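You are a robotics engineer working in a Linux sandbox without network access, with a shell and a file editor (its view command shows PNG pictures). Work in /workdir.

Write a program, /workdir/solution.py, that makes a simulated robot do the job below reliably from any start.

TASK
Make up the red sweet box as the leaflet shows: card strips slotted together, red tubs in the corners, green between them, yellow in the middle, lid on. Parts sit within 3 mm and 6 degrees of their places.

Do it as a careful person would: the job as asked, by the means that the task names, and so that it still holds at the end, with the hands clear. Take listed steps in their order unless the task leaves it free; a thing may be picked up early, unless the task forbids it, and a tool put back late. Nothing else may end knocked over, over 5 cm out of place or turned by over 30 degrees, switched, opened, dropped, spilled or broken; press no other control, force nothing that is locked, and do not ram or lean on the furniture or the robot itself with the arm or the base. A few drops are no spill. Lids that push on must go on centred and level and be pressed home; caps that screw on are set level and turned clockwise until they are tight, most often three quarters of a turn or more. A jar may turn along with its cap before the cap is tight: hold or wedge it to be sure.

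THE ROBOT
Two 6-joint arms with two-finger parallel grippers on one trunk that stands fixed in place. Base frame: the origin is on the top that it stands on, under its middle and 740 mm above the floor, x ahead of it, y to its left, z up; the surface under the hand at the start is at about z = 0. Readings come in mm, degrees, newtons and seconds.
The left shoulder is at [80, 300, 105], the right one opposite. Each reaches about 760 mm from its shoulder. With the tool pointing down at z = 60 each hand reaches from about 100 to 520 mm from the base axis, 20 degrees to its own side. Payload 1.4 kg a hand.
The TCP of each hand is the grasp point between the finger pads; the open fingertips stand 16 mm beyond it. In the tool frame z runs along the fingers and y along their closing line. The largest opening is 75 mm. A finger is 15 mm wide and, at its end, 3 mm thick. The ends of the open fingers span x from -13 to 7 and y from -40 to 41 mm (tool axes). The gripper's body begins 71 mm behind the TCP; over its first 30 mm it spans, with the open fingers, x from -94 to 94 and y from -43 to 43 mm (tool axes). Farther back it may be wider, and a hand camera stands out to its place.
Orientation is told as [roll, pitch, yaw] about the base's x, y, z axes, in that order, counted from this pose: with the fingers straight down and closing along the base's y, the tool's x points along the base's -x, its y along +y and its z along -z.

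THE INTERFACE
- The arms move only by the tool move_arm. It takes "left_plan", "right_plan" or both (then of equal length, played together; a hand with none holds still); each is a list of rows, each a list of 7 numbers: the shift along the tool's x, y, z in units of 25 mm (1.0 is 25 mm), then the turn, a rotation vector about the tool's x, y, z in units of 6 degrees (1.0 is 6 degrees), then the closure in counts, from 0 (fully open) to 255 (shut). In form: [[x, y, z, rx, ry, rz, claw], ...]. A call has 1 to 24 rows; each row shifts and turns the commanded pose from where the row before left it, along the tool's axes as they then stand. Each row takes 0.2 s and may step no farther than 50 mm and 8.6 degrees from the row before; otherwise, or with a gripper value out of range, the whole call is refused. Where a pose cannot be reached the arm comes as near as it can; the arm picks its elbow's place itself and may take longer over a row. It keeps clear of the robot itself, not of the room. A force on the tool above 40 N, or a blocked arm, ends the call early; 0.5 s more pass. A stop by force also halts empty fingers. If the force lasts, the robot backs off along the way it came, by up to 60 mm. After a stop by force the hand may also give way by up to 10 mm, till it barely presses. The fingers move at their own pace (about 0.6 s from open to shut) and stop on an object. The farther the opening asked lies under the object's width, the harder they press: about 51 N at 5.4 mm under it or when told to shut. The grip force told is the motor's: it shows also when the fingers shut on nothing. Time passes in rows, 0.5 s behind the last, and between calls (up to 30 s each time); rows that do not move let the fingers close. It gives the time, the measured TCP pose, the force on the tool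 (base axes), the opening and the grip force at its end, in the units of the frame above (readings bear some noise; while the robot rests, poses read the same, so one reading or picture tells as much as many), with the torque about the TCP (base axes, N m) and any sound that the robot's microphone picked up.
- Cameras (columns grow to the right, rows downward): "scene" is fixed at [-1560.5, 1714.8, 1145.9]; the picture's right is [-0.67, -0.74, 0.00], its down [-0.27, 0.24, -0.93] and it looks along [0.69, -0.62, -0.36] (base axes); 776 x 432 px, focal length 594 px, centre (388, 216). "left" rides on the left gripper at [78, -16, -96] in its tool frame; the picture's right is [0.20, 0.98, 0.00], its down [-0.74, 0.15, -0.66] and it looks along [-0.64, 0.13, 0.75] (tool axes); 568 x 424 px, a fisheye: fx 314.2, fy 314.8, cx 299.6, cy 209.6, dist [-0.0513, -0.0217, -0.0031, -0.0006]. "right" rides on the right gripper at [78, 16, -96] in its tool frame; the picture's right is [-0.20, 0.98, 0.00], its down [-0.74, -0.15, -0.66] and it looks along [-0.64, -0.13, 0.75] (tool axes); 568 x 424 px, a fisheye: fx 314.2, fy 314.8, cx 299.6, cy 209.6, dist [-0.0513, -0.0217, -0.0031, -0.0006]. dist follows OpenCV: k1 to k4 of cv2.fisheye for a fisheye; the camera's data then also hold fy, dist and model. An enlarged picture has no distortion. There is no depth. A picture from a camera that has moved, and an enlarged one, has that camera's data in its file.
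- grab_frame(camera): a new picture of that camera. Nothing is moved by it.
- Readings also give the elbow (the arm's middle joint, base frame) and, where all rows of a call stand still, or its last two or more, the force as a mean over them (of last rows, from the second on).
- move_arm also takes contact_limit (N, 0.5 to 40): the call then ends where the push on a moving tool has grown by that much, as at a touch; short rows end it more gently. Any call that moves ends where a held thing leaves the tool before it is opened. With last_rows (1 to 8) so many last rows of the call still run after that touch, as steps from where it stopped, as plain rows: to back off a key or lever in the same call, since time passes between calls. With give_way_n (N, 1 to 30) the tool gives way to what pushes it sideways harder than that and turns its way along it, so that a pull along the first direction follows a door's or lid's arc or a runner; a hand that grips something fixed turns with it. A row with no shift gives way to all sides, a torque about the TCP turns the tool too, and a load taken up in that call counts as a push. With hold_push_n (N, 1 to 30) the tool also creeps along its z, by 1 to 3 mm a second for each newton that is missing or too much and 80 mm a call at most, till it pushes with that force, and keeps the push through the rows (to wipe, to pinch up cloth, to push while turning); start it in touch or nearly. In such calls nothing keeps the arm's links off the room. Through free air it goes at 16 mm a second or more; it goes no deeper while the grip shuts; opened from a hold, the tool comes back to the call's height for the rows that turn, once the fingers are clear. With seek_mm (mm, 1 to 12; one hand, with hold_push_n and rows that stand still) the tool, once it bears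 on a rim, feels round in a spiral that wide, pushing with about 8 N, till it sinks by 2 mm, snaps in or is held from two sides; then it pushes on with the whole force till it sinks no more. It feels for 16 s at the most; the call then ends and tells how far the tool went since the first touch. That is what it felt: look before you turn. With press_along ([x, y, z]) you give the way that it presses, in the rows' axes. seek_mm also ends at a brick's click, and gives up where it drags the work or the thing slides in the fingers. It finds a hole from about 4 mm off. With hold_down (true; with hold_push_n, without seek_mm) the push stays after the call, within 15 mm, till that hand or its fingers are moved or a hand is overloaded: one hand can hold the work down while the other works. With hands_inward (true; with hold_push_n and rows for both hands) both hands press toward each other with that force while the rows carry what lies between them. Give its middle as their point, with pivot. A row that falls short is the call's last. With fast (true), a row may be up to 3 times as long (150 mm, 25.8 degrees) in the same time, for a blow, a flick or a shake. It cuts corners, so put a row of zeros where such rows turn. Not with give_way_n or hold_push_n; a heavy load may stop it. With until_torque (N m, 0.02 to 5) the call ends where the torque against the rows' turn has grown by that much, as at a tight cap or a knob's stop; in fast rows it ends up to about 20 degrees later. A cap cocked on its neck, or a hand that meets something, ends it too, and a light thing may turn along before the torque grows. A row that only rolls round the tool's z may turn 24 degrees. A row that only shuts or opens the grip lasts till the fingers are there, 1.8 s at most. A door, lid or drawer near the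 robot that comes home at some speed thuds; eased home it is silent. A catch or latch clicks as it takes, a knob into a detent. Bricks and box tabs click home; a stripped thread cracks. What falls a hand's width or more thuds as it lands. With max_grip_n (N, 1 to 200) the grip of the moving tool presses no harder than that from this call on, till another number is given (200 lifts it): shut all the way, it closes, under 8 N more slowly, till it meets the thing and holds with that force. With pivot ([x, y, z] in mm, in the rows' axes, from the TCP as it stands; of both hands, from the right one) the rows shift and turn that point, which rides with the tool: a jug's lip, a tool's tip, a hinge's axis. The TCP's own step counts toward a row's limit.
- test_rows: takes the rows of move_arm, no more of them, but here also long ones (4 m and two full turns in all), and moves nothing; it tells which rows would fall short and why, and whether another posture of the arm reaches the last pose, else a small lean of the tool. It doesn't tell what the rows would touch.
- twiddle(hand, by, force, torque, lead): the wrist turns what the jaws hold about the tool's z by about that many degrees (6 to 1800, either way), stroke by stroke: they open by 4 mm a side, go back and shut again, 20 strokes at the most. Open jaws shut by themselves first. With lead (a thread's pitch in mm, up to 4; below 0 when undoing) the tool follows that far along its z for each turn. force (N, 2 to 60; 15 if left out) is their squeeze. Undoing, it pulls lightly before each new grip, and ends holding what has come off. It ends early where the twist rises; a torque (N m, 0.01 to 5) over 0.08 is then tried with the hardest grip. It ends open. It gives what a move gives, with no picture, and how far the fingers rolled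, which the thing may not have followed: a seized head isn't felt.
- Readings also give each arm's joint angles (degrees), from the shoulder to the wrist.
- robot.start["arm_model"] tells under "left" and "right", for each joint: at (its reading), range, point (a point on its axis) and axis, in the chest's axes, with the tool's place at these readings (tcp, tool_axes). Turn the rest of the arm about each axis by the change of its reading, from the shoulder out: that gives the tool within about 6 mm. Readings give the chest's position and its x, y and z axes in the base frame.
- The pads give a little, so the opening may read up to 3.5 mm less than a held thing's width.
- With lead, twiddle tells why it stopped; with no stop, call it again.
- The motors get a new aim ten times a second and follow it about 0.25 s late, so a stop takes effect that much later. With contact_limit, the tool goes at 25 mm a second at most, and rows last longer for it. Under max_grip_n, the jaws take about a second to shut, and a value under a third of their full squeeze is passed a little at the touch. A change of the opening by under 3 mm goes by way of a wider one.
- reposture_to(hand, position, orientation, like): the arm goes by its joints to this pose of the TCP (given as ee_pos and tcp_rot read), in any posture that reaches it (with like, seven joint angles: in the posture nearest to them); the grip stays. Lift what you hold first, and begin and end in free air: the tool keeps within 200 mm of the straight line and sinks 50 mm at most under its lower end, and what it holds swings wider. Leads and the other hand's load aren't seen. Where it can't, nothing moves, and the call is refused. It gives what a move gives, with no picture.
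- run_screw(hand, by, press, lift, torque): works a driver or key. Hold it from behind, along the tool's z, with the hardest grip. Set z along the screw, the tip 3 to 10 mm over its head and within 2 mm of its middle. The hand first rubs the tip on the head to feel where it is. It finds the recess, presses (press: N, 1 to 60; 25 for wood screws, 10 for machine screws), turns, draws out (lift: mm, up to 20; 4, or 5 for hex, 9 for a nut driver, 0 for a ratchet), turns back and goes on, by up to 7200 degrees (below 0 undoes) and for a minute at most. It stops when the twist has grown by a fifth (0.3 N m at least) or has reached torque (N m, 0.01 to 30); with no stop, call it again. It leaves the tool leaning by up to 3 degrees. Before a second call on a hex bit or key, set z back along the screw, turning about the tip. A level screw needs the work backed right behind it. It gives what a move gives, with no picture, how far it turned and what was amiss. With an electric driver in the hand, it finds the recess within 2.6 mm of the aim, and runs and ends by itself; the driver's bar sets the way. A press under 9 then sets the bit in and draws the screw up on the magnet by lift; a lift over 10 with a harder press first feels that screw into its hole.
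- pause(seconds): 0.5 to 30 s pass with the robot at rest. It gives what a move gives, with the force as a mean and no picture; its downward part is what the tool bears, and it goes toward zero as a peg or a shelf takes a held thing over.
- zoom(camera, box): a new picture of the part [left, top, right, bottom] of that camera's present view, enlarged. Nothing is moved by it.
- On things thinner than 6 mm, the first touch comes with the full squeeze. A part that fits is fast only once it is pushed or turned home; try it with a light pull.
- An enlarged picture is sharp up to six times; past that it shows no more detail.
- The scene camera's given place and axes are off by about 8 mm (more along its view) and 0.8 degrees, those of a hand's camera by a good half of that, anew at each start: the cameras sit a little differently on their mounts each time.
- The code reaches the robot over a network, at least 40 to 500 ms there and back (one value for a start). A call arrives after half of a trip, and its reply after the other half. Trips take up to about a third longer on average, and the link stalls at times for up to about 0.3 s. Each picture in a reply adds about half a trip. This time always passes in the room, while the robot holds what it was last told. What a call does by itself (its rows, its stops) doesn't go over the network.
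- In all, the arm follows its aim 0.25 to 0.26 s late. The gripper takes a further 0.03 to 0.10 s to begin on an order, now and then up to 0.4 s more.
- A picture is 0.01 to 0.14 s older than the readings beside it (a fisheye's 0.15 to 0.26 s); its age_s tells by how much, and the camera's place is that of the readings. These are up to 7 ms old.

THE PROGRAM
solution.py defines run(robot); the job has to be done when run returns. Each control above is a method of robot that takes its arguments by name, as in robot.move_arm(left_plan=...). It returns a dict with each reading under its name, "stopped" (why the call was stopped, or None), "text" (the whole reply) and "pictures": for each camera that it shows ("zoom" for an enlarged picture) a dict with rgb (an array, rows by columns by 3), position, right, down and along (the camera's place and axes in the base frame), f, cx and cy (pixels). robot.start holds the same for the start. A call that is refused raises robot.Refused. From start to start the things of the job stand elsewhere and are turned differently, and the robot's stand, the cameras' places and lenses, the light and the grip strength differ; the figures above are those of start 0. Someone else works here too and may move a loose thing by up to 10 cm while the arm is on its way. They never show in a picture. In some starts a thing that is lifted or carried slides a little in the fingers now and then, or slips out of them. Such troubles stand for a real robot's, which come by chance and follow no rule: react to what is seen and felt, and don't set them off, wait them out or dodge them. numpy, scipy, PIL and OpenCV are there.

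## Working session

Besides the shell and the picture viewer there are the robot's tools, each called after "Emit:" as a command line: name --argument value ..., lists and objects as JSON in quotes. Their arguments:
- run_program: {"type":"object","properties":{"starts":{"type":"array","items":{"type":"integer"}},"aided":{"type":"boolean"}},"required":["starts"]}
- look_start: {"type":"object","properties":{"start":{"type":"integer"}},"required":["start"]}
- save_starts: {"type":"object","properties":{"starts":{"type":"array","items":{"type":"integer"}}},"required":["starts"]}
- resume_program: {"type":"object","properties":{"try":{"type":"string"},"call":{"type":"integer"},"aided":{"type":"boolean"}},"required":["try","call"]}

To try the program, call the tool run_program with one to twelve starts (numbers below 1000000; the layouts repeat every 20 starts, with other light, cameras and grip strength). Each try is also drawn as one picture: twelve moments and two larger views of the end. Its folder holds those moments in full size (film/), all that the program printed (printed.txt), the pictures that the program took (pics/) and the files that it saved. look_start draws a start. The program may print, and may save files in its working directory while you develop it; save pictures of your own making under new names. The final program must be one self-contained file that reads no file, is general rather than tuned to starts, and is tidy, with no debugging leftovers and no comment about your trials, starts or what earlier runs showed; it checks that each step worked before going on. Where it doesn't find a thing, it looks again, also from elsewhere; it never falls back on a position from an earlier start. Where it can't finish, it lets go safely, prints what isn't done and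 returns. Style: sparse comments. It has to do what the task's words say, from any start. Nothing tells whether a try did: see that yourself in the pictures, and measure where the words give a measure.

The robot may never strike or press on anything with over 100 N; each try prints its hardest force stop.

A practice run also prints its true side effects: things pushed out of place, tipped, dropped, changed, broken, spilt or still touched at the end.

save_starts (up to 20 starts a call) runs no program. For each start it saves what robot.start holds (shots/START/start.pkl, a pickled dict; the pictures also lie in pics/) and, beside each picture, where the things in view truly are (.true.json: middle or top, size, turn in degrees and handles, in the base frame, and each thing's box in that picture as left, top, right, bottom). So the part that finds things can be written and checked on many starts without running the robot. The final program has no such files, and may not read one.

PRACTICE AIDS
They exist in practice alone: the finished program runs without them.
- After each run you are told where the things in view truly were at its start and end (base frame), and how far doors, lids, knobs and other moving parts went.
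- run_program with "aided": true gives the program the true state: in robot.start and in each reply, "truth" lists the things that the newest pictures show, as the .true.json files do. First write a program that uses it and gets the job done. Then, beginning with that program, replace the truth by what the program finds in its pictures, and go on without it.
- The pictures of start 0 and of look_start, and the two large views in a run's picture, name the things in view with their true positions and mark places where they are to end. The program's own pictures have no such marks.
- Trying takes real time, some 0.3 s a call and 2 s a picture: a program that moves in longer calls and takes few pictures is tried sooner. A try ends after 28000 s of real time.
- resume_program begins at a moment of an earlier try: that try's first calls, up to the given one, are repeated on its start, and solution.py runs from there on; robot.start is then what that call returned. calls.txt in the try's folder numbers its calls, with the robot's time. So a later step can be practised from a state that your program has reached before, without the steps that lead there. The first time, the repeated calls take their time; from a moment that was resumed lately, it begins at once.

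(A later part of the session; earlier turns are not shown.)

```bash
cd /workdir && cat src/80_steps.py src/60_things.py
```

```text
# ---------------------------------------------------------------- the steps

CELLS = {(i, j): ("yellow", "green", "red")[abs(i) + abs(j)] for i in (-1, 0, 1) for j in (-1, 0, 1)}
STRIPS = [(slots_up, offset) for slots_up in (True, False) for offset in (PITCH / 2, -PITCH / 2)]
TUB_YAWS = [flat(0, 0, 45 * k + turn) for k in (1, 3, 5, 7) for turn in (0, -12, 12, 45)]


class Job(Rescue):
    closed = False

    def find_fingers(self, arm):
        for _ in range(3):
            arm.grip(75)
            fit = fit_fingers(arm.view(), arm.opening, arm.mount)
            if fit.good(0.75, 100):
                arm.mount = fit.T
                return
            next(self.lookouts(arm, np.random.uniform(-500, 500, 2)))
        raise Trouble(f"the {arm.hand} camera does not show the fingers")

    def calibrate(self, arm):
        """Views of the box from several sides tell the filter how the arm is bent."""
        self.find(arm, self.box)
        for turn, lean in ((-55, 10), (55, -5), (0, 20)):
            self.overlook(arm, self.box.spot(), turn, lean)
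            self.sight(arm, self.box)

    # ---- strips

    def read_rack(self):
        """Which strips stand slots up: their top edge is broken at the slots."""
        arm, rack = self.right, self.rack
        self.find(arm, rack)
        for turn in (50, -50, 0, 80):
            self.overlook(arm, rack.spot(), turn)
            view = arm.view()
            rack.known = False
            if self.sight(arm, rack, view):
                dips = {seat: slot_dip(view, arm.world() @ rack.place() @ shift(y=seat, z=RACK_TOP))
                        for seat in RACK_SEATS}
                least, second, third, _ = sorted(dips.values())
                if least >= 0 and second < 0.2 and third > 0.33:
                    rack.strips = {seat: dip > 0.3 for seat, dip in dips.items()}
                    rack.rebuild()
                    for seat in RACK_SEATS:
                        middle = arm.world() @ rack.place() @ shift(y=seat, z=RACK_TOP - STRIP_H / 2)
                        self.looks["strip"].learn(view, middle, view.hand & (view.channel("yellow") > 0.3))
                    return
        raise Trouble("the strips in the rack cannot be told apart")

    def take_strip(self, slots_up, seats):
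        rack, box, load = self.rack, self.box, StripLoad(slots_up)
        seat = max((seat for seat, kind in rack.strips.items() if kind == slots_up), key=abs)
        sources = [shift(y=seat, z=RACK_TOP) @ turn for turn in END_FOR_END]
        way = self.best_way(self.options(load, [rack.place() @ T for T in sources]),
                            self.options(load, [box.place() @ T for T in seats]))
        if way.score == -np.inf:
            raise Trouble("no arm reaches both rack and box")
        arm, source = way.arm, sources[way.index]
        self.take(arm, load, load.grasps[way.grasp], rack.place() @ source,
                  lambda view: rack.place() @ source if self.sight(arm, rack, view) else None)
        del rack.strips[seat]
        rack.rebuild()
        rack.disturb(1, 0.5)
        arm.rise(load.lift, 5)
        return arm

    def insert_strip(self, slots_up, offset):
        box = self.box
        seats = [flat(0, 0, 0 if slots_up else 90) @ shift(y=offset, z=RIM) @ turn for turn in END_FOR_END]
        stray = len(box.strips) + len(self.rack.strips) < len(STRIPS)
        arm = self.retake_strip(slots_up, seats) if stray else self.take_strip(slots_up, seats)
        seat = self.put(arm, box, seats)
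        box.strips.append((slots_up, seat))
        box.rebuild()
        miss = self.strip_miss(arm, slots_up, seat)
        if miss is None or abs(miss[2]) + 92 * DEG * abs(miss[4]) > 2.5:
            box.strips.pop()
            box.rebuild()
            raise Trouble("a strip is not home")

    def strip_miss(self, arm, slots_up, seat):
        """How far a strip's top edge is from home, seen from the side; None if it does not show."""
        model = Solid(strip_pieces(slots_up), spacing=2.0)
        top = model.points[:, 2] > -1
        model.points, model.tangents = model.points[top], model.tangents[top]
        way = self.box.spot() - arm.base[:2]
        across = wrap(heading(self.box.place() @ seat) + 90 - np.arctan2(way[1], way[0]) / DEG, 180)
        for view in self.views_of_box(arm, np.clip([across, across - 30, across + 30], -75, 75)):
            T = arm.world() @ self.box.place() @ seat
            fit = Fit(view, [(model, view.hand)], T, spread(0.5, 0.1, 5, 0.1, 3, 0.05), 8)
            if fit.good(0.4, 40):
                return gap(T, fit.T)
        return None

    # ---- tubs

    def gather(self, cells):
        """Look around for a loose tub for each of these cells; gives the colours that are lacking."""
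        def lacking():
            return list(Counter(CELLS[cell] for cell in cells) - Counter(tub.colour for tub in self.tubs))

        for arm in self.nearest_first(self.hint):
            if lacking():
                self.change_to(arm)
                for _ in self.lookouts(arm, self.hint, True):
                    self.notice_tubs(arm, arm.view())
                    if not lacking():
                        break
        return lacking()

    def choose_tub(self, cells):
        """The next move as (tub, cell, way); the cell that the fewest tubs can reach comes first."""
        tops = {cell: self.box.place() @ cell_top(cell) for cell in CELLS if cell not in self.box.tubs}
        sources = {tub: self.options(TubLoad, [shift(*tub.top) @ turn for turn in TUB_YAWS], TubLoad.opening)
                   for tub in self.tubs if tub.colour in {CELLS[cell] for cell in cells}}
        targets = {cell: self.options(TubLoad, [T @ turn for turn in TUB_YAWS], 62) for cell, T in tops.items()}

        def free(cell, tub):
            return all(other is tub or other.apart(tops[cell][:3, 3]) > 52 for other in self.tubs)

        def moves(cell, via):
            """Ways to bring a tub of the cell's colour to via, best first."""
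            found = [(tub, via, self.best_way(source, targets[via])) for tub, source in sources.items()
                     if tub.colour == CELLS[cell] and free(via, tub if via == cell else None)]
            return sorted((move for move in found if move[2].score > -np.inf), key=lambda move: -move[2].score)

        direct = {cell: moves(cell, cell) for cell in cells}
        for cell in sorted(cells, key=lambda cell: [len(direct[cell])] + [move[2].score for move in direct[cell]]):
            if direct[cell]:
                return direct[cell][0]
            # No arm reaches both: pass the tub on through another cell.
            relays = [move for via in tops if via != cell and free(cell, None)
                      and self.best_way(targets[via], targets[cell]).score > -np.inf for move in moves(cell, via)]
            if relays:
                return max(relays, key=lambda move: move[2].score + self.best_way(targets[move[1]], targets[cell]).score)
        raise Trouble("no arm can bring a tub to an empty cell")

    def move_tub(self, cells):
        lacking = self.gather(cells)
        if lacking:
            if self.right_tub(lacking[0]):
                return
            cells = [cell for cell in CELLS if cell not in self.box.tubs]
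        tub, cell, way = self.choose_tub(cells)
        arm, box, load, turn = way.arm, self.box, TubLoad(tub.colour), TUB_YAWS[way.index]
        grasp = load.grasps[way.grasp]
        self.change_to(arm)

        def locate(view):
            self.forget_tub(tub)
            near = [now for now in self.notice_tubs(arm, view) if now.apart(tub.top) < 25]
            if near:
                if near[0].colour != tub.colour:
                    return None
                tub.top = near[0].top
            else:
                # Glare can hide the colour, but hardly the ring.
                fit = ring_fit(view, tub.colour, arm.world() @ shift(*tub.top), spread(5, 5, 3, 1, 1, 0.1), 10)
                if not (fit and fit.good(0.6, 32)):
                    return None
                tub.top = (inv(arm.world()) @ fit.T)[:3, 3]
            place = shift(*tub.top) @ turn
            return place if self.crowding(place @ grasp, load.opening) < np.inf else None

        self.take(arm, load, grasp, shift(*tub.top) @ turn, locate)
        self.forget_tub(tub)
        arm.rise(load.lift, 5)
        self.put(arm, box, [cell_top(cell) @ turn for turn in TUB_YAWS])
        box.tubs[cell] = Tub(tub.colour, cell_top(cell)[:3, 3])
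        box.rebuild()
        self.check_tubs(arm, [cell], (None, 0, 60, -60), 1.9)

    def views_of_box(self, arm, turns):
        """Pictures that show the box; a turn of None is the present place."""
        for turn in turns:
            if turn is not None:
                self.overlook(arm, self.box.spot(), turn)
            view = arm.view()
            if self.sight(arm, self.box, view):
                yield view
            elif turn is not None:
                self.find(arm, self.box)

    def check_tubs(self, arm, cells, turns, within):
        """Measure the tubs in these cells; one that sits wrong counts as loose again."""
        box, unseen = self.box, set(cells)
        for view in self.views_of_box(arm, turns):
            for cell in list(unseen):
                tub, T = box.tubs[cell], arm.world() @ box.place() @ cell_top(cell)
                fit = ring_fit(view, tub.colour, T, spread(4, 4, 2, 2, 2, 0.1), 10)
                if fit and fit.count > 36:
                    unseen.remove(cell)
                    miss = gap(T, fit.T)
                    tub.top, tub.measured = cell_top(cell)[:3, 3] + miss[:3], True
                    if tub.colour != CELLS[cell] or np.hypot(*miss[:2]) > within or abs(miss[2]) > 3:
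                        del box.tubs[cell]
                        self.tubs.append(Tub(tub.colour, apply(box.place(), tub.top)))
            if not unseen:
                break
        for cell in unseen:
            del box.tubs[cell]
        box.rebuild()

    def fill(self, colours):
        for _ in range(20):
            cells = [cell for cell, colour in CELLS.items() if colour in colours and cell not in self.box.tubs]
            if not cells:
                return
            self.persist(self.move_tub, cells)
        raise Trouble("the tubs do not stay in their cells")

    # ---- lid

    def find_lid(self):
        spot = self.lid[:2, 3]
        for arm in (self.right, self.left):
            self.change_to(arm)
            for _ in self.lookouts(arm, spot, spot_first=arm is self.right):
                if self.notice_lid(arm, arm.view()) is not None:
                    return
        raise Trouble("the lid is not to be seen")

    def close_box(self):
        box, load = self.box, LidLoad()
        self.find_lid()
        turns = [flat(0, 0, 90 * k) for k in range(4)]
        seats = [shift(z=SHOULDER) @ turn for turn in turns]
        way = self.best_way(self.options(load, [self.lid @ T for T in turns]),
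                            self.options(load, [box.place() @ T for T in seats]))
        if way.score == -np.inf:
            raise Trouble("no arm reaches both lid and box")
        arm, turn = way.arm, turns[way.index]
        self.take(arm, load, load.grasps[way.grasp], self.lid @ turn,
                  lambda view: None if self.notice_lid(arm, view) is None else self.lid @ turn)
        box.cover, self.lid = None, box.place() @ seats[0]
        arm.rise(load.lift, 5)
        self.put(arm, box, seats)
        box.cover = seats[0]
        for view in self.views_of_box(arm, (None, 0, 60, -60)):
            if self.notice_lid(arm, view) is not None:
                miss = gap(box.place() @ seats[0], self.lid)
                if np.linalg.norm(miss[:3]) < 2.5 and np.linalg.norm(miss[3:]) < 1.5:
                    return
        raise Trouble("the lid is not home")

    # ---- the whole

    def persist(self, step, *arguments):
        """Try a step several times; a part that is lost is sought where the hand was."""
        for attempts_left in range(5, -1, -1):
            try:
                return step(*arguments)
            except Trouble:
                if not attempts_left:
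                    raise
                self.free_hands()
                self.hint = self.active.where()[:3, 3]

    def prepare(self):
        for arm in self.arms:
            self.persist(self.find_fingers, arm)
        self.persist(self.calibrate, self.left)
        self.persist(self.gather, CELLS)
        self.stands = [tub.top for tub in self.tubs]
        self.persist(self.calibrate, self.right)
        self.persist(self.read_rack)
        self.persist(self.find_lid)

    def review_tubs(self):
        self.right.grip(75)
        self.check_tubs(self.right, self.box.tubs, (0, 70, -70, 35, -35), 2.3)

    def work(self):
        self.prepare()
        for slots_up, offset in STRIPS[len(self.box.strips):]:
            self.persist(self.insert_strip, slots_up, offset)
        for _ in range(4):
            self.fill(("green", "yellow"))
            self.fill(("green", "yellow", "red"))
            self.persist(self.review_tubs)
            if len(self.box.tubs) == len(CELLS):
                break
        else:
            raise Trouble("the tubs do not stay in their cells")
        self.persist(self.close_box)
        self.closed = True

    def leave(self):
        with suppress(Trouble):
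            self.free_hands()
        for arm in (self.active, self.other(self.active)):
            self.persist(self.park, arm)

    def undone(self):
        counts = {"strips": len(STRIPS) - len(self.box.strips), "tubs": len(CELLS) - len(self.box.tubs), "lid": 1 - self.closed}
        return ", ".join(f"{count} {name}" for name, count in counts.items() if count)


def run(robot):
    job = Job(robot)
    try:
        job.work()
        print("The box is made up.")
    except Trouble as trouble:
        print(f"Not done: {job.undone()} not in place, because {trouble}.")
    finally:
        with suppress(Trouble):
            job.leave()
# ---------------------------------------------------------------- things

class Landmark:
    """A thing on the table whose place the filter keeps; guides are (colour, height, pattern)."""
    known = False

    def __init__(self, estimate):
        self.estimate, self.part = estimate, estimate.add([1, 1, 1])

    def place(self):
        return flat(*self.estimate.x[self.part])

    def spot(self):
        return self.estimate.x[self.part][:2] if self.known else np.array(self.usual)

    def disturb(self, way, angle):
        self.estimate.loosen(self.part, [way, way, angle])

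    def layers(self, view, T, clear):
        return [(self.model, clear)]


class Box(Landmark):
    name, symmetry, marks, usual, roughness = "box", 90, 130, (300, -50), 1.0
    bulk = block((-106, 106), (-106, 106), (0, FLOOR + TUB_H))

    def __init__(self, estimate):
        super().__init__(estimate)
        self.strips, self.tubs, self.cover = [], {}, None
        self.rebuild()

    def rebuild(self):
        self.model = Solid(box_pieces() + [piece for strip in self.strips for piece in strip_pieces(*strip)])
        self.guides = [("yellow", 38, box_pattern)]
        if len(self.tubs) >= 5:
            self.guides.append(("green", FLOOR + TUB_H, cross_pattern))

    def layers(self, view, T, clear):
        """The gold edges that the tubs leave in sight, and the rings of the measured tubs."""
        if self.cover is not None:
            clear = clear & view.clear_of([apply(T @ self.cover, hull) for hull in LidLoad.hulls])
        between = clear & view.clear_of([tub_hull(T @ shift(*tub.top)) for tub in self.tubs.values()])
        return [(self.model, between)] + [(ring_model(tub.colour, tub.top, 28), clear)
                                          for tub in self.tubs.values() if tub.measured]


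class Rack(Landmark):
    name, symmetry, marks, usual, roughness = "rack", 180, 90, (300, -270), 2.2
    bulk = block((-100, 100), (-62, 62), (0, RACK_TOP))

    def __init__(self, estimate):
        super().__init__(estimate)
        self.strips = dict.fromkeys(RACK_SEATS, False)
        self.rebuild()

    def rebuild(self):
        self.model = Solid(rack_pieces(self.strips))
        self.guides = [("yellow", 36, rack_pattern(list(self.strips) or RACK_SEATS))]


def cell_top(cell):
    return shift(PITCH * cell[0], PITCH * cell[1], FLOOR + TUB_H)


class Tub:
    """An upright tub, known by the middle of its top."""
    measured = False

    def __init__(self, colour, top):
        self.colour, self.top = colour, top

    def apart(self, point):
        return np.linalg.norm(self.top[:2] - point[:2])


IN_HAND = (200, 0, 400, 200)
END_FOR_END = [flat(0, 0, 0), flat(0, 0, 180)]


class Load:
    """A thing to carry; T is its pose in the tool frame.

    It goes to its seat by legs: the height to align at, the miss that will do, the heights to stop at.
    """
    T, origin, presses, tips_above, sink = None, None, (), 0, 0

    def gripped(self, arm):
        pass

    def refit(self, arm, view):
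        """Measure the pose in the fingers again; it may have slid or swung between the pads."""
        slides = [nudge([x, 0, z, 0, swing, 0]) for x in (-6, 0, 6) for z in (0, 6) for swing in (-16, -8, 0, 8, 16)]
        fit = self.match(view, arm.mount @ self.T)
        if not fit.good(0.85, self.marks):
            fit = max([fit] + [self.match(view, arm.mount @ slide @ self.T) for slide in slides], key=Fit.merit)
        if fit.good(0.6, self.marks):
            self.T = inv(arm.mount) @ fit.T


def squared(T):
    """A strip's pose in the tool frame once the pads have turned it parallel to themselves."""
    along, normal = unit(T[:3, 0] * [1, 0, 1]), np.array([0, np.sign(T[1, 1]), 0])
    return pose(np.c_[along, normal, np.cross(along, normal)], T[:3, 3] * [1, 0, 1])


class StripLoad(Load):
    name, opening, force, widths, depth, lift = "strip", 24, 200, (1.1, 4.5), 16, 42
    clearance, release, marks = 78, 20, 40
    grasps = [tool((0, 0, 0), 0, lean) for lean in (0, 10, 20)]
    legs, presses = [(40, 2.5, (33, 24, 10, 0))], (7,)
    hulls = [block((-92, 92), (-2, 2), (0, -STRIP_H))]
    points = block((-92, 92), [0], [-STRIP_H])

    def __init__(self, slots_up):
        self.model = Solid(strip_pieces(slots_up), spacing=1.0)

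    def match(self, view, T):
        return Fit(view, [(self.model, view.hand)], T, spread(2, 0.02, 2, 0.03, 2, 0.03), 6)

    def refit(self, arm, view):
        super().refit(arm, arm.view(IN_HAND))

    def gripped(self, arm):
        """Seen edge-on, its height is best known from the rack; the picture gives the rest."""
        view, self.T = arm.view(IN_HAND), squared(self.T)
        fit = Fit(view, [(self.model, view.hand)], arm.mount @ self.T, spread(1, 1, 0.02, 1, 0.02, 1), 8)
        if fit.good(0.5, self.marks):
            self.T = inv(arm.mount) @ fit.T


class StrayStrip(StripLoad):
    """A strip that may lean, or be hemmed in at its middle."""
    opening = 30
    grasps = [nudge([x, 0, 0, roll, 0, 0]) @ shift(0, -roll / 8, abs(roll) / 10) @ tool((0, 0, 0), yaw, lean)
              for x in (0, -50, 50, -80, 80) for roll in (0, -25, 25, -50, 50) for yaw in (0, 180) for lean in (-10, 0, 10, 20)]


class FlatStrip(Load):
    """A strip that lies flat is taken by its edges, too lightly to buckle it."""
    name, opening, force, widths, depth, lift = "strip", 50, 3, (29, 37), 14, 60
    clearance, release, sink = 78, 56, 9
    grasps = [shift(x, 0, -STRIP_H / 2) @ nudge([0, 0, 0, side * 90, 0, 0]) @ shift(z=2.5) @ tool((0, 0, 0), yaw, lean)
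              @ shift(z=-16) for x in (-62, -48, 48, 62) for side in (-1, 1) for yaw in (0, 180) for lean in (0, 15)]
    hulls = StripLoad.hulls
    points = hulls[0]


class TubLoad(Load):
    opening, force, widths, depth, lift = 68, 30, (46, 57), 18, 66
    clearance, release, marks, tips_above = 88, 64, 22, RIM
    grasps = [tool((0, 0, -2), 0, lean) for lean in (-10, 0, 10, 20, 30)]
    legs = [(40, 7.0, (26, 12, 4)), (2, 1.5, ())]
    hulls = [tub_hull(np.eye(4))]
    points = block([0], [0], (0, -TUB_H))

    def __init__(self, colour):
        self.colour, self.name = colour, colour + " tub"

    def match(self, view, T):
        return Fit(view, [(RINGS[self.colour], view.hand)], T, spread(4, 1, 4, 2, 6, 0.1), 10)


class FallenTub(TubLoad):
    """A tub in any pose, taken across its side or end to end."""
    opening, release, depth, lift, points = 72, 74, 30, 60, TubLoad.hulls[0]
    grasps = [tool((0, 0, -depth), yaw, lean, roll) @ shift(z=-short) for yaw in range(0, 360, 12) for short in (0, 8)
              for depth, roll, leans in ((9, 0, range(-180, 180, 12)), (27, 0, range(-180, 180, 12)), (27, 90, [0]))
              for lean in leans]


class LidLoad(Load):
    name, opening, force, widths, depth, lift = "lid", 50, 40, (20, 30), 14, 58
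    clearance, release, marks = 80, 50, 40
    grasps = [tool((0, 0, KNOB_TOP + 2), yaw, lean) for yaw in (0, 30, 60) for lean in (10, 20)]
    legs, presses = [(50, 5.0, (36, 27)), (24, 2.0, (18, 13, 8, 2))], (6, 18)
    hulls = lid_hulls()
    points = block((-100, 100), (-100, 100), [0])

    def match(self, view, T):
        return Fit(view, [(LID, view.hand)], T, spread(3, 3, 3, 3, 3, 3), 12)
```

```bash
cd /workdir && cat src/35_fallen.py src/50_arm.py src/95_debug.py
```

```text
# ---------------------------------------------------------------- fallen parts

COLOUR_BINS = (30, 26, 12)
OUTLINE = -1


def colour_codes(view):
    """Each pixel's bin by two colour ratios and its brightness."""
    r, g, b = np.log(np.moveaxis(blur(view.rgb, 1.2), 2, 0) + 4)
    light = np.maximum(r, g)
    bins = (r - g + 1.2) / 0.11, (g - b + 0.5) / 0.11, (light - np.percentile(light[view.lens > 0], 75) + 2.3) / 0.25
    return np.ravel_multi_index([part.astype(int) for part in bins], COLOUR_BINS, mode="clip")


def colour_shares(codes, weights=None):
    counts = np.bincount(codes, weights, np.prod(COLOUR_BINS)).reshape(COLOUR_BINS).astype(float)
    return gaussian_filter(counts, (0.8, 0.8, 1.2), mode="nearest").ravel() / (counts.sum() + 1e-9)


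def tub_patches():
    """Rings of patches about a tub's middle; the kinds are cap, print, contents and outline."""
    half, outward = TUB_H / 2, circle(1, 18)
    sides = [(circle(radius, 18, half - depth), outward, area, kind) for radius, depth, area, kind in
             ((27, 3, 66, 0), (27, 11, 66, 0), (25, 18, 87, 2), (25, 29, 87, 2), (25, 40, 87, 2), (25, 50, 87, 2),
              (27, 0, 150, OUTLINE), (27, 14, 150, OUTLINE), (25, TUB_H, 150, OUTLINE))]
    ends = [(circle(radius, n, side * half), [0, 0, side], area, kind) for radius, n, side, area, kind in
            ((25, 18, 1, 43, 0), (17, 12, 1, 83, 1), (8, 6, 1, 87, 1), (21, 12, -1, 108, 2), (9, 6, -1, 110, 2),
             (27, 18, 1, 150, OUTLINE), (TUB_RING, 18, 1, 300, OUTLINE), (25, 18, -1, 150, OUTLINE))]
    return sides + ends


def strip_patches():
    """Patches about a strip's middle; all but the outline are of one kind."""
    along, half = np.arange(-86, 87, 11.5), STRIP_H / 2
    groups = []
    for side in (-1, 1):
        groups += [(block(along, [1.5 * side], (-12, -4, 4, 12)), [0, side, 0], 98, 0),
                   (block(along, [0], [half * side]), [0, 0, side], 100, 0),
                   (block(along, [1.5 * side], (-half, half)), [0, side, 0], 100, OUTLINE),
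                   (block((-92, 92), [1.5 * side], (-12, -4, 4, 12)), [0, side, 0], 200, OUTLINE)]
    return groups


class Looks:
    """The colours of one kind of part, learnt where its pose is known, to find it in any other pose.

    Its surface is given as groups of patches: places, normals, area of each, kind of colouring.
    """

    def __init__(self, groups):
        self.points = np.vstack([group[0] for group in groups])
        self.normals = np.vstack([np.broadcast_to(group[1], group[0].shape) for group in groups])
        self.areas, self.kinds = np.repeat([group[2:] for group in groups], [len(group[0]) for group in groups], 0).T
        self.radii = np.sqrt(np.square(self.points).sum(1).mean() - np.square(self.points).mean(0))
        self.samples = []

    def seen(self, view, poses):
        """For each pose and patch, the pixel and the solid angle that it fills."""
        turns = poses[:, :3, :3].transpose(0, 2, 1)
        points = self.points @ turns + poses[:, None, :3, 3]
        far = np.linalg.norm(points, axis=2)
        facing = np.maximum(-((self.normals @ turns) * points).sum(2), 0) / far
        columns, rows = np.moveaxis(np.clip(view.project(points).round(), 0, view.size - 1).astype(int), 2, 0)
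        return (rows, columns), self.areas * facing / far ** 2

    def learn(self, view, T, clear):
        pixels, fill = self.seen(view, T[None])
        self.samples.append((colour_codes(view)[pixels][0], (fill * clear[pixels])[0]))

    def evidence(self, view, clear, regions):
        """For each kind, how much it speaks for a pixel; what is usual in a region counts for nothing there."""
        codes, (learnt, weights) = colour_codes(view), map(np.array, zip(*self.samples))
        own = np.array([colour_shares(learnt[:, self.kinds == kind].ravel(), weights[:, self.kinds == kind].ravel())[codes]
                        for kind in range(self.kinds.max() + 1)]) + 1e-5
        usual, nearby = colour_shares(codes[clear > 0])[codes] + 1e-4, np.zeros(codes.shape)
        for region in regions:
            nearby = np.where(region & clear, colour_shares(codes[(region & clear) > 0])[codes], nearby)
        odds = np.minimum(own / usual, np.maximum(own / (nearby + 1e-4), 1))
        slopes = np.linalg.norm(np.gradient(np.log(blur(view.rgb, 1.0) + 20), axis=(0, 1)), axis=(0, 3))
        edges = blur(np.minimum(slopes / 0.12, 1), 1.2)
        return np.array([*np.clip(np.log(odds), -1.5, 2.5), 5 * (edges - blur(edges, 6))]) * clear

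    def locate(self, sights, low, high):
        """The likeliest pose with its middle between two corners, and its score.

        Sights are (view, world, evidence). Many random poses climb, and the poorer ones drop out.
        """
        def scores(poses):
            total = 0
            for view, world, evidence in sights:
                pixels, fill = self.seen(view, world @ poses)
                total += (fill * evidence[(self.kinds, *pixels)]).sum(1) * np.sum(apply(world, (low + high) / 2) ** 2)
            return total / 2500 / len(sights)

        rng = np.random.default_rng(0)
        spots = rng.uniform(low, high, (60000, 3))
        hints = sum(view.sample(blur(evidence[:OUTLINE].max(0), 6), view.project(apply(world, spots)))
                    for view, world, evidence in sights)
        best = np.tile(np.eye(4), (6000, 1, 1))
        best[:, :3, 3], best[:, :3, :3] = spots[np.argsort(-hints)[:6000]], Rotation.random(6000, rng).as_matrix()
        best = best[np.argsort(-scores(best))]
        for size, count in zip((8, 7, 6, 5, 4, 4, 3, 3, 2, 2, 1, 1), (256, 200, 128, 96, 64, 48, 32, 32, 16, 16, 8, 8)):
            poses = np.repeat(best[:count], 12, 0)
            steps = rng.normal(0, size, (len(poses), 6)) * (np.arange(len(poses)) % 12 > 0)[:, None]
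            poses[:, :3, 3] = np.clip(poses[:, :3, 3] + 0.7 * steps[:, :3], low, high)
            poses[:, :3, :3] = poses[:, :3, :3] @ Rotation.from_rotvec(steps[:, 3:] / self.radii).as_matrix()
            total = scores(poses).reshape(count, 12)
            best = poses[12 * np.arange(count) + total.argmax(1)][np.argsort(-total.max(1))]
        return best[0], total.max()


def trace_strip(model, sights, place, prior):
    """A merit and a strip's pose, refined by its edges in several pictures; None if they do not show."""
    for reach in (10, 6, 3):
        total, pull, merit = np.linalg.inv(prior), np.zeros(6), 0
        for view, world, *_ in sights:
            fit = Fit(view, [(model, view.hand)], world @ place, prior, reach)
            if fit.good(0.4, 30):
                weight = fit.share ** 2 * np.linalg.inv(np.linalg.inv(fit.info + 1e-3 * np.eye(6)) + prior / 25)
                total, pull, merit = total + weight, pull + weight @ gap(world @ place, fit.T), merit + fit.merit()
        place = place @ nudge(np.linalg.solve(total, pull))
    return merit, place if merit else None
class Filter:
    """Kalman filter for the arms' errors and the places of box, rack and lid."""

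    def __init__(self):
        self.x, self.P = np.zeros(0), np.zeros((0, 0))

    def add(self, sigmas):
        part = np.arange(len(sigmas)) + len(self.x)
        self.x, self.P = np.r_[self.x, np.zeros(len(part))], block_diag(self.P, spread(*sigmas))
        return part

    def loosen(self, part, sigmas, keep=1.0):
        """Let a part drift by sigmas, remembering the share keep of it."""
        self.x[part] *= keep
        self.P[part] *= keep
        self.P[:, part] *= keep
        self.P[part, part] += np.square(sigmas)

    @staticmethod
    def linear(predict, x):
        T = predict(x)
        return T, np.stack([gap(T, predict(x + step)) / 0.01 for step in 0.01 * np.eye(len(x))], 1)

    def expect(self, predict):
        T, H = self.linear(predict, self.x)
        return T, H @ self.P @ H.T

    def correct(self, predict, fit, roughness, limit=np.inf):
        """Take in a fit, unless its surprise is over the limit."""
        noise = np.linalg.inv(fit.info + 1e-3 * np.eye(6)) + spread(0.2, 0.2, 0.25, 0.08, 0.08, 0.06) * roughness ** 2
        x = self.x
        for _ in range(2):
            T, H = self.linear(predict, x)
            miss = gap(T, fit.T) + H @ (x - self.x)
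            weight = np.linalg.inv(H @ self.P @ H.T + noise)
            gain = self.P @ H.T @ weight
            x = self.x + gain @ miss
        if miss @ weight @ miss > limit:
            return False
        P = self.P - gain @ H @ self.P
        self.x, self.P = x, (P + P.T) / 2
        return True


# ---------------------------------------------------------------- arms

# Degrees by which friction makes each joint trail its aim.
TRAIL = np.array([0.27, 0.62, 0.42, 0.42, 0.55, 0.38])
# Part of the tool's error that holds only near the present posture.
SLACK = np.array([0.7, 0.7, 0.5, 0.17, 0.17, 0.2])
FINGERTIPS = block([0], (-25, 25), [16])


class Arm:
    """An arm that moves to true poses, as far as the filter knows its errors."""

    def __init__(self, robot, hand, estimate):
        self.robot, self.hand, self.estimate = robot, hand, estimate
        self.side = 1 if hand == "left" else -1
        self.chain = Chain(robot.start, hand)
        self.base = self.chain.points[0]
        self.offsets, self.slopes = estimate.add([2.5] * 6), estimate.add([0.015] * 6)
        self.footing, self.tip = estimate.add([3, 1, 1]), estimate.add([2, 2, 2, 0.4, 0.4, 0.4])
        self.slack = estimate.add(SLACK)
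        self.note(robot.start)
        self.aim, self.q_seen, self.claw, self.gains = self.read, self.q, 0.0, None
        self.mount = inv(camera_pose(robot.start["pictures"][hand])) @ self.read
        self.load, self.parked = None, False

    def note(self, reply):
        roll, pitch, yaw = reply[self.hand + "_tcp_rot"]
        self.read = tool(reply[self.hand + "_ee_pos"], yaw, -pitch, roll)
        self.q = self.chain.inverse(self.read)
        self.opening = reply[self.hand + "_opening"]

    def fading(self, q):
        return np.exp(-np.linalg.norm(q - self.q_seen) / 40)

    def pose_at(self, q, x):
        bent = q - self.chain.at
        bent[3] = bent[1:4].sum()
        rise, about_x, about_y = x[self.footing]
        footing = shift(*self.base) @ nudge([0, 0, rise, about_x, about_y, 0]) @ shift(*-self.base)
        return (footing @ self.chain.forward(q + x[self.offsets] + x[self.slopes] * bent)
                @ nudge(x[self.tip] + self.fading(q) * x[self.slack]))

    def where(self):
        return self.pose_at(self.q, self.estimate.x)

    def world(self):
        """The base frame as the camera sees it."""
        return self.mount @ inv(self.where())

    def joints(self, T, rounds=3):
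        q = self.chain.inverse(T)
        for _ in range(rounds):
            q = np.clip(q, self.chain.range[:, 0] - 10, self.chain.range[:, 1] + 10)
            q = self.chain.inverse(T @ inv(self.pose_at(q, self.estimate.x)) @ self.chain.forward(q))
        return q

    def eased(self, T):
        """Joints for T, with the fingers tipped outward as far as the limits need."""
        across = unit(np.cross(T[:3, 3] - self.base, [0, 0, 1]))
        for lean in np.r_[0:8, 8:36:2]:
            q = self.joints(pose(rot(across * lean * DEG) @ T[:3, :3], T[:3, 3]))
            if self.chain.room(q) > 1:
                return q
        raise Trouble(f"the {self.hand} arm does not reach {T[:3, 3].round()}")

    def send(self, rows, **options):
        try:
            reply = self.robot.move_arm(**{self.hand + "_plan": [[*map(float, row), self.claw] for row in rows]},
                                        **options)
        except self.robot.Refused as refusal:
            raise Trouble(f"the {self.hand} arm refused a move: {refusal}") from refusal
        self.note(reply)
        done = not reply["stopped"] and not any("reach" in key for key in reply)
        if not done:
            self.aim = self.read
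        if self.load and (self.opening < self.load.widths[0] or "left the tool" in str(reply["stopped"])):
            load, self.load = self.load, None
            raise Slipped(f"the {load.name} has slipped from the fingers")
        return done

    def play(self, path, free=True):
        """Follow joint angles, one row each, with the aim led ahead of the friction."""
        path, rows, self.parked = [self.q, *path], [], False
        for k in range(1, len(path)):
            way = path[k] - path[max(k - 4, 0)]
            lead = TRAIL * np.sign(way) * np.clip(np.abs(way) / 0.05 - 1, 0, 1)
            step = gap(self.aim, self.chain.forward(path[k] + lead))
            n = int(max(np.linalg.norm(step[:3]) / 45, np.linalg.norm(step[3:]) / 8)) + 1
            for part in range(n):
                row = gap(self.aim, self.chain.forward(path[k] + lead)) / (n - part)
                self.aim = self.aim @ nudge(row)
                rows.append(row / [25, 25, 25, 6, 6, 6])
        rows.append(np.zeros(6))
        if not all(self.send(rows[k:k + 24]) for k in range(0, len(rows), 24)):
            return False
        if free:
            miss = np.clip(path[-1] - self.q, -0.6, 0.6)
            self.aim = self.chain.forward(self.chain.inverse(self.aim) - 0.35 * miss)
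        return True

    def straight(self, A, B, step):
        turn = gap(A, B)[3:]
        n = int(max(np.linalg.norm(B[:3, 3] - A[:3, 3]) / step, np.linalg.norm(turn) / 5)) + 1
        return [self.eased(pose(A[:3, :3] @ rot(turn * DEG * s), A[:3, 3] + s * (B[:3, 3] - A[:3, 3])))
                for s in np.arange(1, n + 1) / n]

    def line(self, T, step=8.0, free=True):
        return self.play(self.straight(self.where(), T, step), free)

    def relax(self):
        self.play([self.q], free=False)

    def rise(self, height, step=8.0):
        return self.line(shift(z=height) @ self.where(), step)

    def travel(self, T, height, overhang):
        """Up to the height, across by the joints but drawn back by any overhang, and down to T."""
        start = self.where()
        up, over = (shift(z=max(height - P[2, 3], 0)) @ P for P in (start, T))
        path = self.straight(start, up, 12) if up[2, 3] - start[2, 3] > 2 else []
        first, last = self.eased(up), self.eased(over)
        allowed = [overhang(self, P) for P in (up, over)]
        n = int(max(np.linalg.norm(over[:3, 3] - up[:3, 3]) / 28, np.abs(last - first).max() / 5)) + 2
        for s in np.arange(1, n + 1) / n:
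            s -= 0.5 * np.sin(2 * np.pi * s) / (2 * np.pi)
            P = self.pose_at(first + s * (last - first), self.estimate.x)
            P[2, 3] = up[2, 3] + s * (over[2, 3] - up[2, 3])
            P[0, 3] -= max(overhang(self, P) - np.interp(s, (0, 1), allowed), 0)
            path.append(self.eased(P))
        if over[2, 3] - T[2, 3] > 2:
            path += self.straight(over, T, 10)
        if not self.play(path):
            raise Trouble(f"the {self.hand} arm was stopped on its way")
        self.note(self.robot.pause(seconds=0.5))

    def off(self, T, points):
        """How far these points of the tool are from their places at T; height counts half."""
        return np.linalg.norm((apply(self.where(), points) - apply(T, points)) * [1, 1, 0.5], axis=1).max()

    def settle(self, T, points=FINGERTIPS, within=1.0, tries=6):
        for _ in range(tries):
            if self.off(T, points) < within:
                return True
            self.line(T)
        return self.off(T, points) < 2 * within

    def grip(self, opening, force=200):
        self.claw = float(np.clip(255 * (1 - opening / 75), 0, 255))
        self.send(np.zeros((3, 6)), max_grip_n=force)

    def view(self, box=None):
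        """A new picture, with the mask of what the hand and its load leave in sight."""
        if box is None:
            picture = self.robot.grab_frame(camera=self.hand)["pictures"][self.hand]
        else:
            picture = self.robot.zoom(camera=self.hand, box=list(box))["pictures"]["zoom"]
        view = View(picture, self.gains if box is not None else None)
        self.gains = view.gains
        view.hand = view.clear_of([apply(self.mount, hull) for hull in gripper_hulls(self.opening)])
        return view


def camera_pose(picture):
    u, _, v = np.linalg.svd(np.array([picture["right"], picture["down"], picture["along"]]).T)
    return pose(u @ v, picture["position"])


# ================= development only
import pickle, traceback, functools
from PIL import Image
np.set_printoptions(precision=1, suppress=True, linewidth=200)
D = dict(n=0, calls=0, t=0, log=[], view=None, truth=None)
def say(*a):
    with open('trace.txt', 'a') as f: print(f"[{D['calls']:3d} p{D['n']:<3d}]", *a, file=f)
    if a[0] in ('TROUBLE', 'STOP', 'SOUND', 'END') and not (MODE.get('quiet') and a[0] != 'END'): print(f"[{D['calls']:3d} p{D['n']:<3d}]", *a)
def overlay(view, fits, tag):
    im = np.clip(view.rgb, 0, 255).astype(np.uint8).copy()
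    for f in fits:
        if f is None or not hasattr(f, 'points'): continue
        for u, h in zip(view.project(apply(f.T, f.points)), f.hit):
            cv2.circle(im, tuple(int(round(x)) for x in u), 1, (0, 255, 255) if h else (255, 0, 255), -1)
    Image.fromarray(im).save(f"ov{view.n:03d}_{tag}.jpg", quality=88)
def wrapm(cls, name):
    def deco(f):
        old = getattr(cls, name)
        setattr(cls, name, lambda self, *a, **k: f(old, self, *a, **k))
    return deco
class Spy:
    def __init__(s, r): s.r = r; s.start = r.start; s.Refused = r.Refused
    def __getattr__(s, name):
        def call(**k):
            fake = False
            if name == 'move_arm':
                key = [x for x in k if 'plan' in x][0]; rows = k[key]; hand = key[:-5]
                if D.get('drop') is not None and getattr(D['job'], hand).load and np.abs(np.array(rows)[:, :6]).max() > 0:
                    if D['drop'] < len(rows):
                        n = D['drop']; rows = k[key] = rows[:n] + [r[:6] + [0.0] for r in rows[n:n + 2]]; fake = True; D['drop'] = None
                    else: D['drop'] -= len(rows)
                for r in rows: D['cmd'] = D['cmd'] @ nudge(np.array(r[:6]) * [25, 25, 25, 6, 6, 6])
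            rep = getattr(s.r, name)(**k); D['calls'] += 1; D['last'] = rep
            D['fake'] = fake and not rep['stopped']
            if D['fake']: rep['stopped'] = 'EMULATED: the held thing left the tool'
            if rep.get('truth'): D['truth'] = rep['truth']
            if name == 'move_arm' and (rep['stopped'] or any('reach' in x for x in rep)):
                say('STOP', rep['stopped'], [(x, rep[x]) for x in rep if 'reach' in x])
            for x in rep:
                if 'sound' in x or 'hear' in x: say('SOUND', x, rep[x])
            if rep.get('pictures'): D['pic'] = list(rep['pictures'].values())[0]
            return rep
        return call
import json
MODE = json.load(open('/workdir/mode.json'))
RNG = np.random.default_rng(MODE.get('seed', 0))
@wrapm(Arm, 'send')
def _(old, self, rows, **k):
    D['cmd'] = D.setdefault('aims', {}).get(self.hand, self.first)
    try: return old(self, rows, **k)
    except Slipped:
        if D['fake']: self.aim = D['cmd']; self.claw = 0.0
        raise
    finally: D['aims'][self.hand] = D['cmd'] if D['fake'] or not (D['last']['stopped'] or any('reach' in x for x in D['last'])) else self.read
@wrapm(Arm, '__init__')
def _(old, self, *a):
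    old(self, *a); self.first = self.read
@wrapm(Job, 'take')
def _(old, self, arm, load, *a, **k):
    D['drop'] = None; kind = load.name.split()[-1]
    old(self, arm, load, *a, **k)
    D['takes'] = D.get('takes', 0) + 1
    if type(load).__name__ in ('TubLoad', 'StripLoad', 'LidLoad') and not D.get('dropped') and RNG.random() < MODE.get(kind, 0):
        D['drop'] = int(RNG.integers(*MODE.get('rows', (0, 28)))); D['dropped'] = MODE.get('rest', True)
    else: D['dropped'] = D.get('dropped') and type(load).__name__ not in ('TubLoad', 'StripLoad', 'LidLoad') and kind == 'tub'
@wrapm(Arm, 'view')
def _(old, self, *a, **k):
    v = old(self, *a, **k); D['n'] += 1; v.n = D['n']; D['view'] = v
    D['log'].append(dict(n=v.n, call=D['calls'], hand=self.hand, pic=D['pic'], mount=self.mount, where=self.where(), q=self.q, opening=self.opening, gains=v.gains,
        load=self.load and (self.load.name, self.load.T.copy()), truth=D['truth'], places={t.name: t.place() for t in (D['job'].box, D['job'].rack)}, lid=D['job'].lid,
        strips=list(D['job'].box.strips), tubs={c: (t.colour, t.top.copy()) for c, t in D['job'].box.tubs.items()}, rack=dict(D['job'].rack.strips)))
    return v
@wrapm(Filter, 'correct')
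def _(old, self, predict, fit, *a, **k):
    D['learnt'] = fit; D['corr'] += 1; return old(self, predict, fit, *a, **k)
@wrapm(Fit, 'good')
def _(old, self, *a, **k):
    D['fit'] = self; return old(self, *a, **k)
@wrapm(Job, 'sight')
def _(old, self, arm, thing, view=None):
    D['corr'] = 0; view = view or arm.view(); before = inv(arm.where()) @ thing.place()
    ok = old(self, arm, thing, view)
    if ok:
        f = D['learnt']; overlay(view, [f], thing.name)
        say('sight', arm.hand[0], thing.name, f'{f.share:.2f}/{f.count}', ['', '', 'SURPRISE', 'MOVED'][D['corr']], self.estimate.x[thing.part], 'change', gap(before, inv(arm.where()) @ thing.place()))
    else: say('sight', arm.hand[0], thing.name, 'NOT FOUND')
    return ok
@wrapm(Load, 'refit')
def _(old, self, arm, view):
    T = self.T; old(self, arm, view); f = D['fit']; g = gap(T, self.T)
    overlay(view, [f], 'load'); say('load', self.name, f'{f.share:.2f}/{f.count}', g, 'NOT SEEN' if T is self.T else 'SLID' if np.abs(g).max() > 2.5 else '')
@wrapm(StripLoad, 'gripped')
def _(old, self, arm):
    T = self.T.copy(); old(self, arm); f = D['fit']; overlay(D['view'], [f], 'load'); say('gripped', f'{f.share:.2f}/{f.count}', gap(T, self.T), self.T[:3, 3])
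@wrapm(Arm, 'settle')
def _(old, self, T, points=FINGERTIPS, *a, **k):
    c = D['calls']; b = self.off(T, points); ok = old(self, T, points, *a, **k)
    say(f"settle {b:.1f} -> {self.off(T, points):.1f} in {D['calls'] - c}")
    return ok
@wrapm(Arm, 'line')
def _(old, self, T, step=8.0, free=True):
    ok = old(self, T, step, free)
    if step == 3:
        w = self.where(); say('push', 'z %.1f' % T[2, 3], 'miss', w[:3, 3] - T[:3, 3], gap(T, w)[3:], 'F', np.array(D['last'][self.hand + '_wrist_force']), 'lag', self.chain.inverse(self.aim) - self.q)
    return ok
@wrapm(Arm, 'grip')
def _(old, self, opening, *a, **k):
    w = self.where(); old(self, opening, *a, **k); say('grip', opening, '->', self.opening, D['last'][self.hand + '_grip_force'], 'moved', gap(w, self.where()))
@wrapm(Job, 'take')
def _(old, self, arm, load, grasp, place, *a, **k):
    say('TAKE', load.name, arm.hand, 'at', place[:3, 3], 'tool', tool_angles(place @ grasp)); return old(self, arm, load, grasp, place, *a, **k)
@wrapm(Job, 'check_tubs')
def _(old, self, arm, cells, *a):
    cells = {c: self.box.tubs[c] for c in cells}; old(self, arm, list(cells), *a)
    for c, t in cells.items(): say('CHECK', c, t.top - cell_top(c)[:3, 3] if t.measured else None, c in self.box.tubs)
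@wrapm(Job, 'strip_miss')
def _(old, self, *a):
    r = old(self, *a); f = D['fit']; overlay(D['view'], [f], 'strip'); say('CHECK strip', f'{f.share:.2f}/{f.count}', r); return r
@wrapm(Job, 'notice_lid')
def _(old, self, arm, view):
    T = self.lid; r = old(self, arm, view); f = D['fit']
    if r is None: say('lid NOT FOUND')
    else: overlay(view, [f], 'lid'); say('lid', f'{f.share:.2f}/{f.count}', r[:3, 3], 'change', gap(T, r))
    return r
@wrapm(Job, 'close_box')
def _(old, self):
    old(self); say('CHECK lid', gap(self.box.place() @ shift(z=SHOULDER), self.lid))
import sys, types, os
def register():
    m = types.ModuleType(__name__); m.__dict__.update(globals()); sys.modules[__name__] = m
class Pk(pickle.Pickler):
    def persistent_id(s, o):
        if isinstance(o, Spy): return 'robot'
        if isinstance(o, (Fit, Solid, Line)) or (isinstance(o, types.FunctionType) and '<' in o.__qualname__): return 'none'
class Up(pickle.Unpickler):
    def persistent_load(s, k): return D['robot'] if k == 'robot' else None
@wrapm(Job, 'notice_tubs')
def _(old, self, arm, view):
    seen = old(self, arm, view); say('tubs', ' '.join(f'{t.colour[0]}{t.top.round().astype(int)}'.replace(' ', ',').replace(',,', ',') for t in seen), 'known', len(self.tubs)); return seen
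@wrapm(Job, 'persist')
def _(old, self, step, *a):
    with open(f"state{D['calls']:03d}.pkl", 'wb') as f: Pk(f).dump((self, D['n'], D['calls']))
    def logged(*a):
        try: return step(*a)
        except Trouble as t: say('TROUBLE', t); raise
    return old(self, logged, *a)
@wrapm(Job, 'release')
def _(old, self, arm):
    D['drop'] = None; say('RELEASE', arm.load.name, 'tool', tool_angles(arm.where()), 'load in box', gap(self.box.place(), arm.where() @ arm.load.T)[:5]); old(self, arm)
@wrapm(Looks, 'locate')
def _(old, self, sights, *a):
    T, s = old(self, sights, *a); say('LOCATE', len(sights), T[:3, 3], 'tilt %.0f cap %.0f' % (tilt(T), np.arctan2(T[1, 2], T[0, 2]) / DEG), 'score %.2f' % s); return T, s
@wrapm(Job, 'seek')
def _(old, self, kind):
    r = old(self, kind)
    say('FOUND', kind, r[0][:3, 3], 'tilt %.0f' % tilt(r[0]), 'truth', [(x['centre'], x['yaw'], x['tilt']) for x in D['truth'] or [] if ('card' if kind == 'strip' else ' tub') in x['name'] and 'tray' not in x['name'] and np.linalg.norm(np.array(x['centre']) - r[0][:3, 3]) < 28]); return r
@wrapm(Job, 'free_grasps')
def _(old, self, load, place, *a):
    r = old(self, load, place, *a); say('GRASPS', type(load).__name__, len(r), r and round(r[0][0], 1)); return r
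@wrapm(Job, 'stand')
def _(old, self, arm):
    G = old(self, arm); say('STAND', G[:3, 3], tool_angles(G), 'tilt %.0f' % tilt(G @ arm.load.T)); return G
@wrapm(Job, '__init__')
def _(old, self, robot):
    D['job'] = self; old(self, robot)
_run = run
def run(robot):
    register(); D['robot'] = Spy(robot)
    global RNG; RNG = np.random.default_rng([MODE.get('seed', 0), int(robot.start['pictures']['scene']['rgb'].sum()) % 1000])
    try:
        if robot.start['t'] > 1:
            j, D['n'], D['calls'] = Up(open(open('/workdir/resume.txt').read().strip(), 'rb')).load()
            D['job'] = j; j.box.rebuild(); j.rack.rebuild(); Job.prepare = lambda s: None
            j.work()
        elif MODE.get('script'): exec(open('/workdir/' + MODE['script']).read(), globals())
        else: _run(D['robot'])
    except Exception: say(traceback.format_exc()); say('END', traceback.format_exc().splitlines()[-1])
    j = D['job']
    for a in (j.left, j.right): say(a.hand, 'offsets', j.estimate.x[a.offsets], 'footing', j.estimate.x[a.footing], 'tip', j.estimate.x[a.tip])
    with open('log.pkl', 'wb') as f: pickle.dump(D['log'], f)
```

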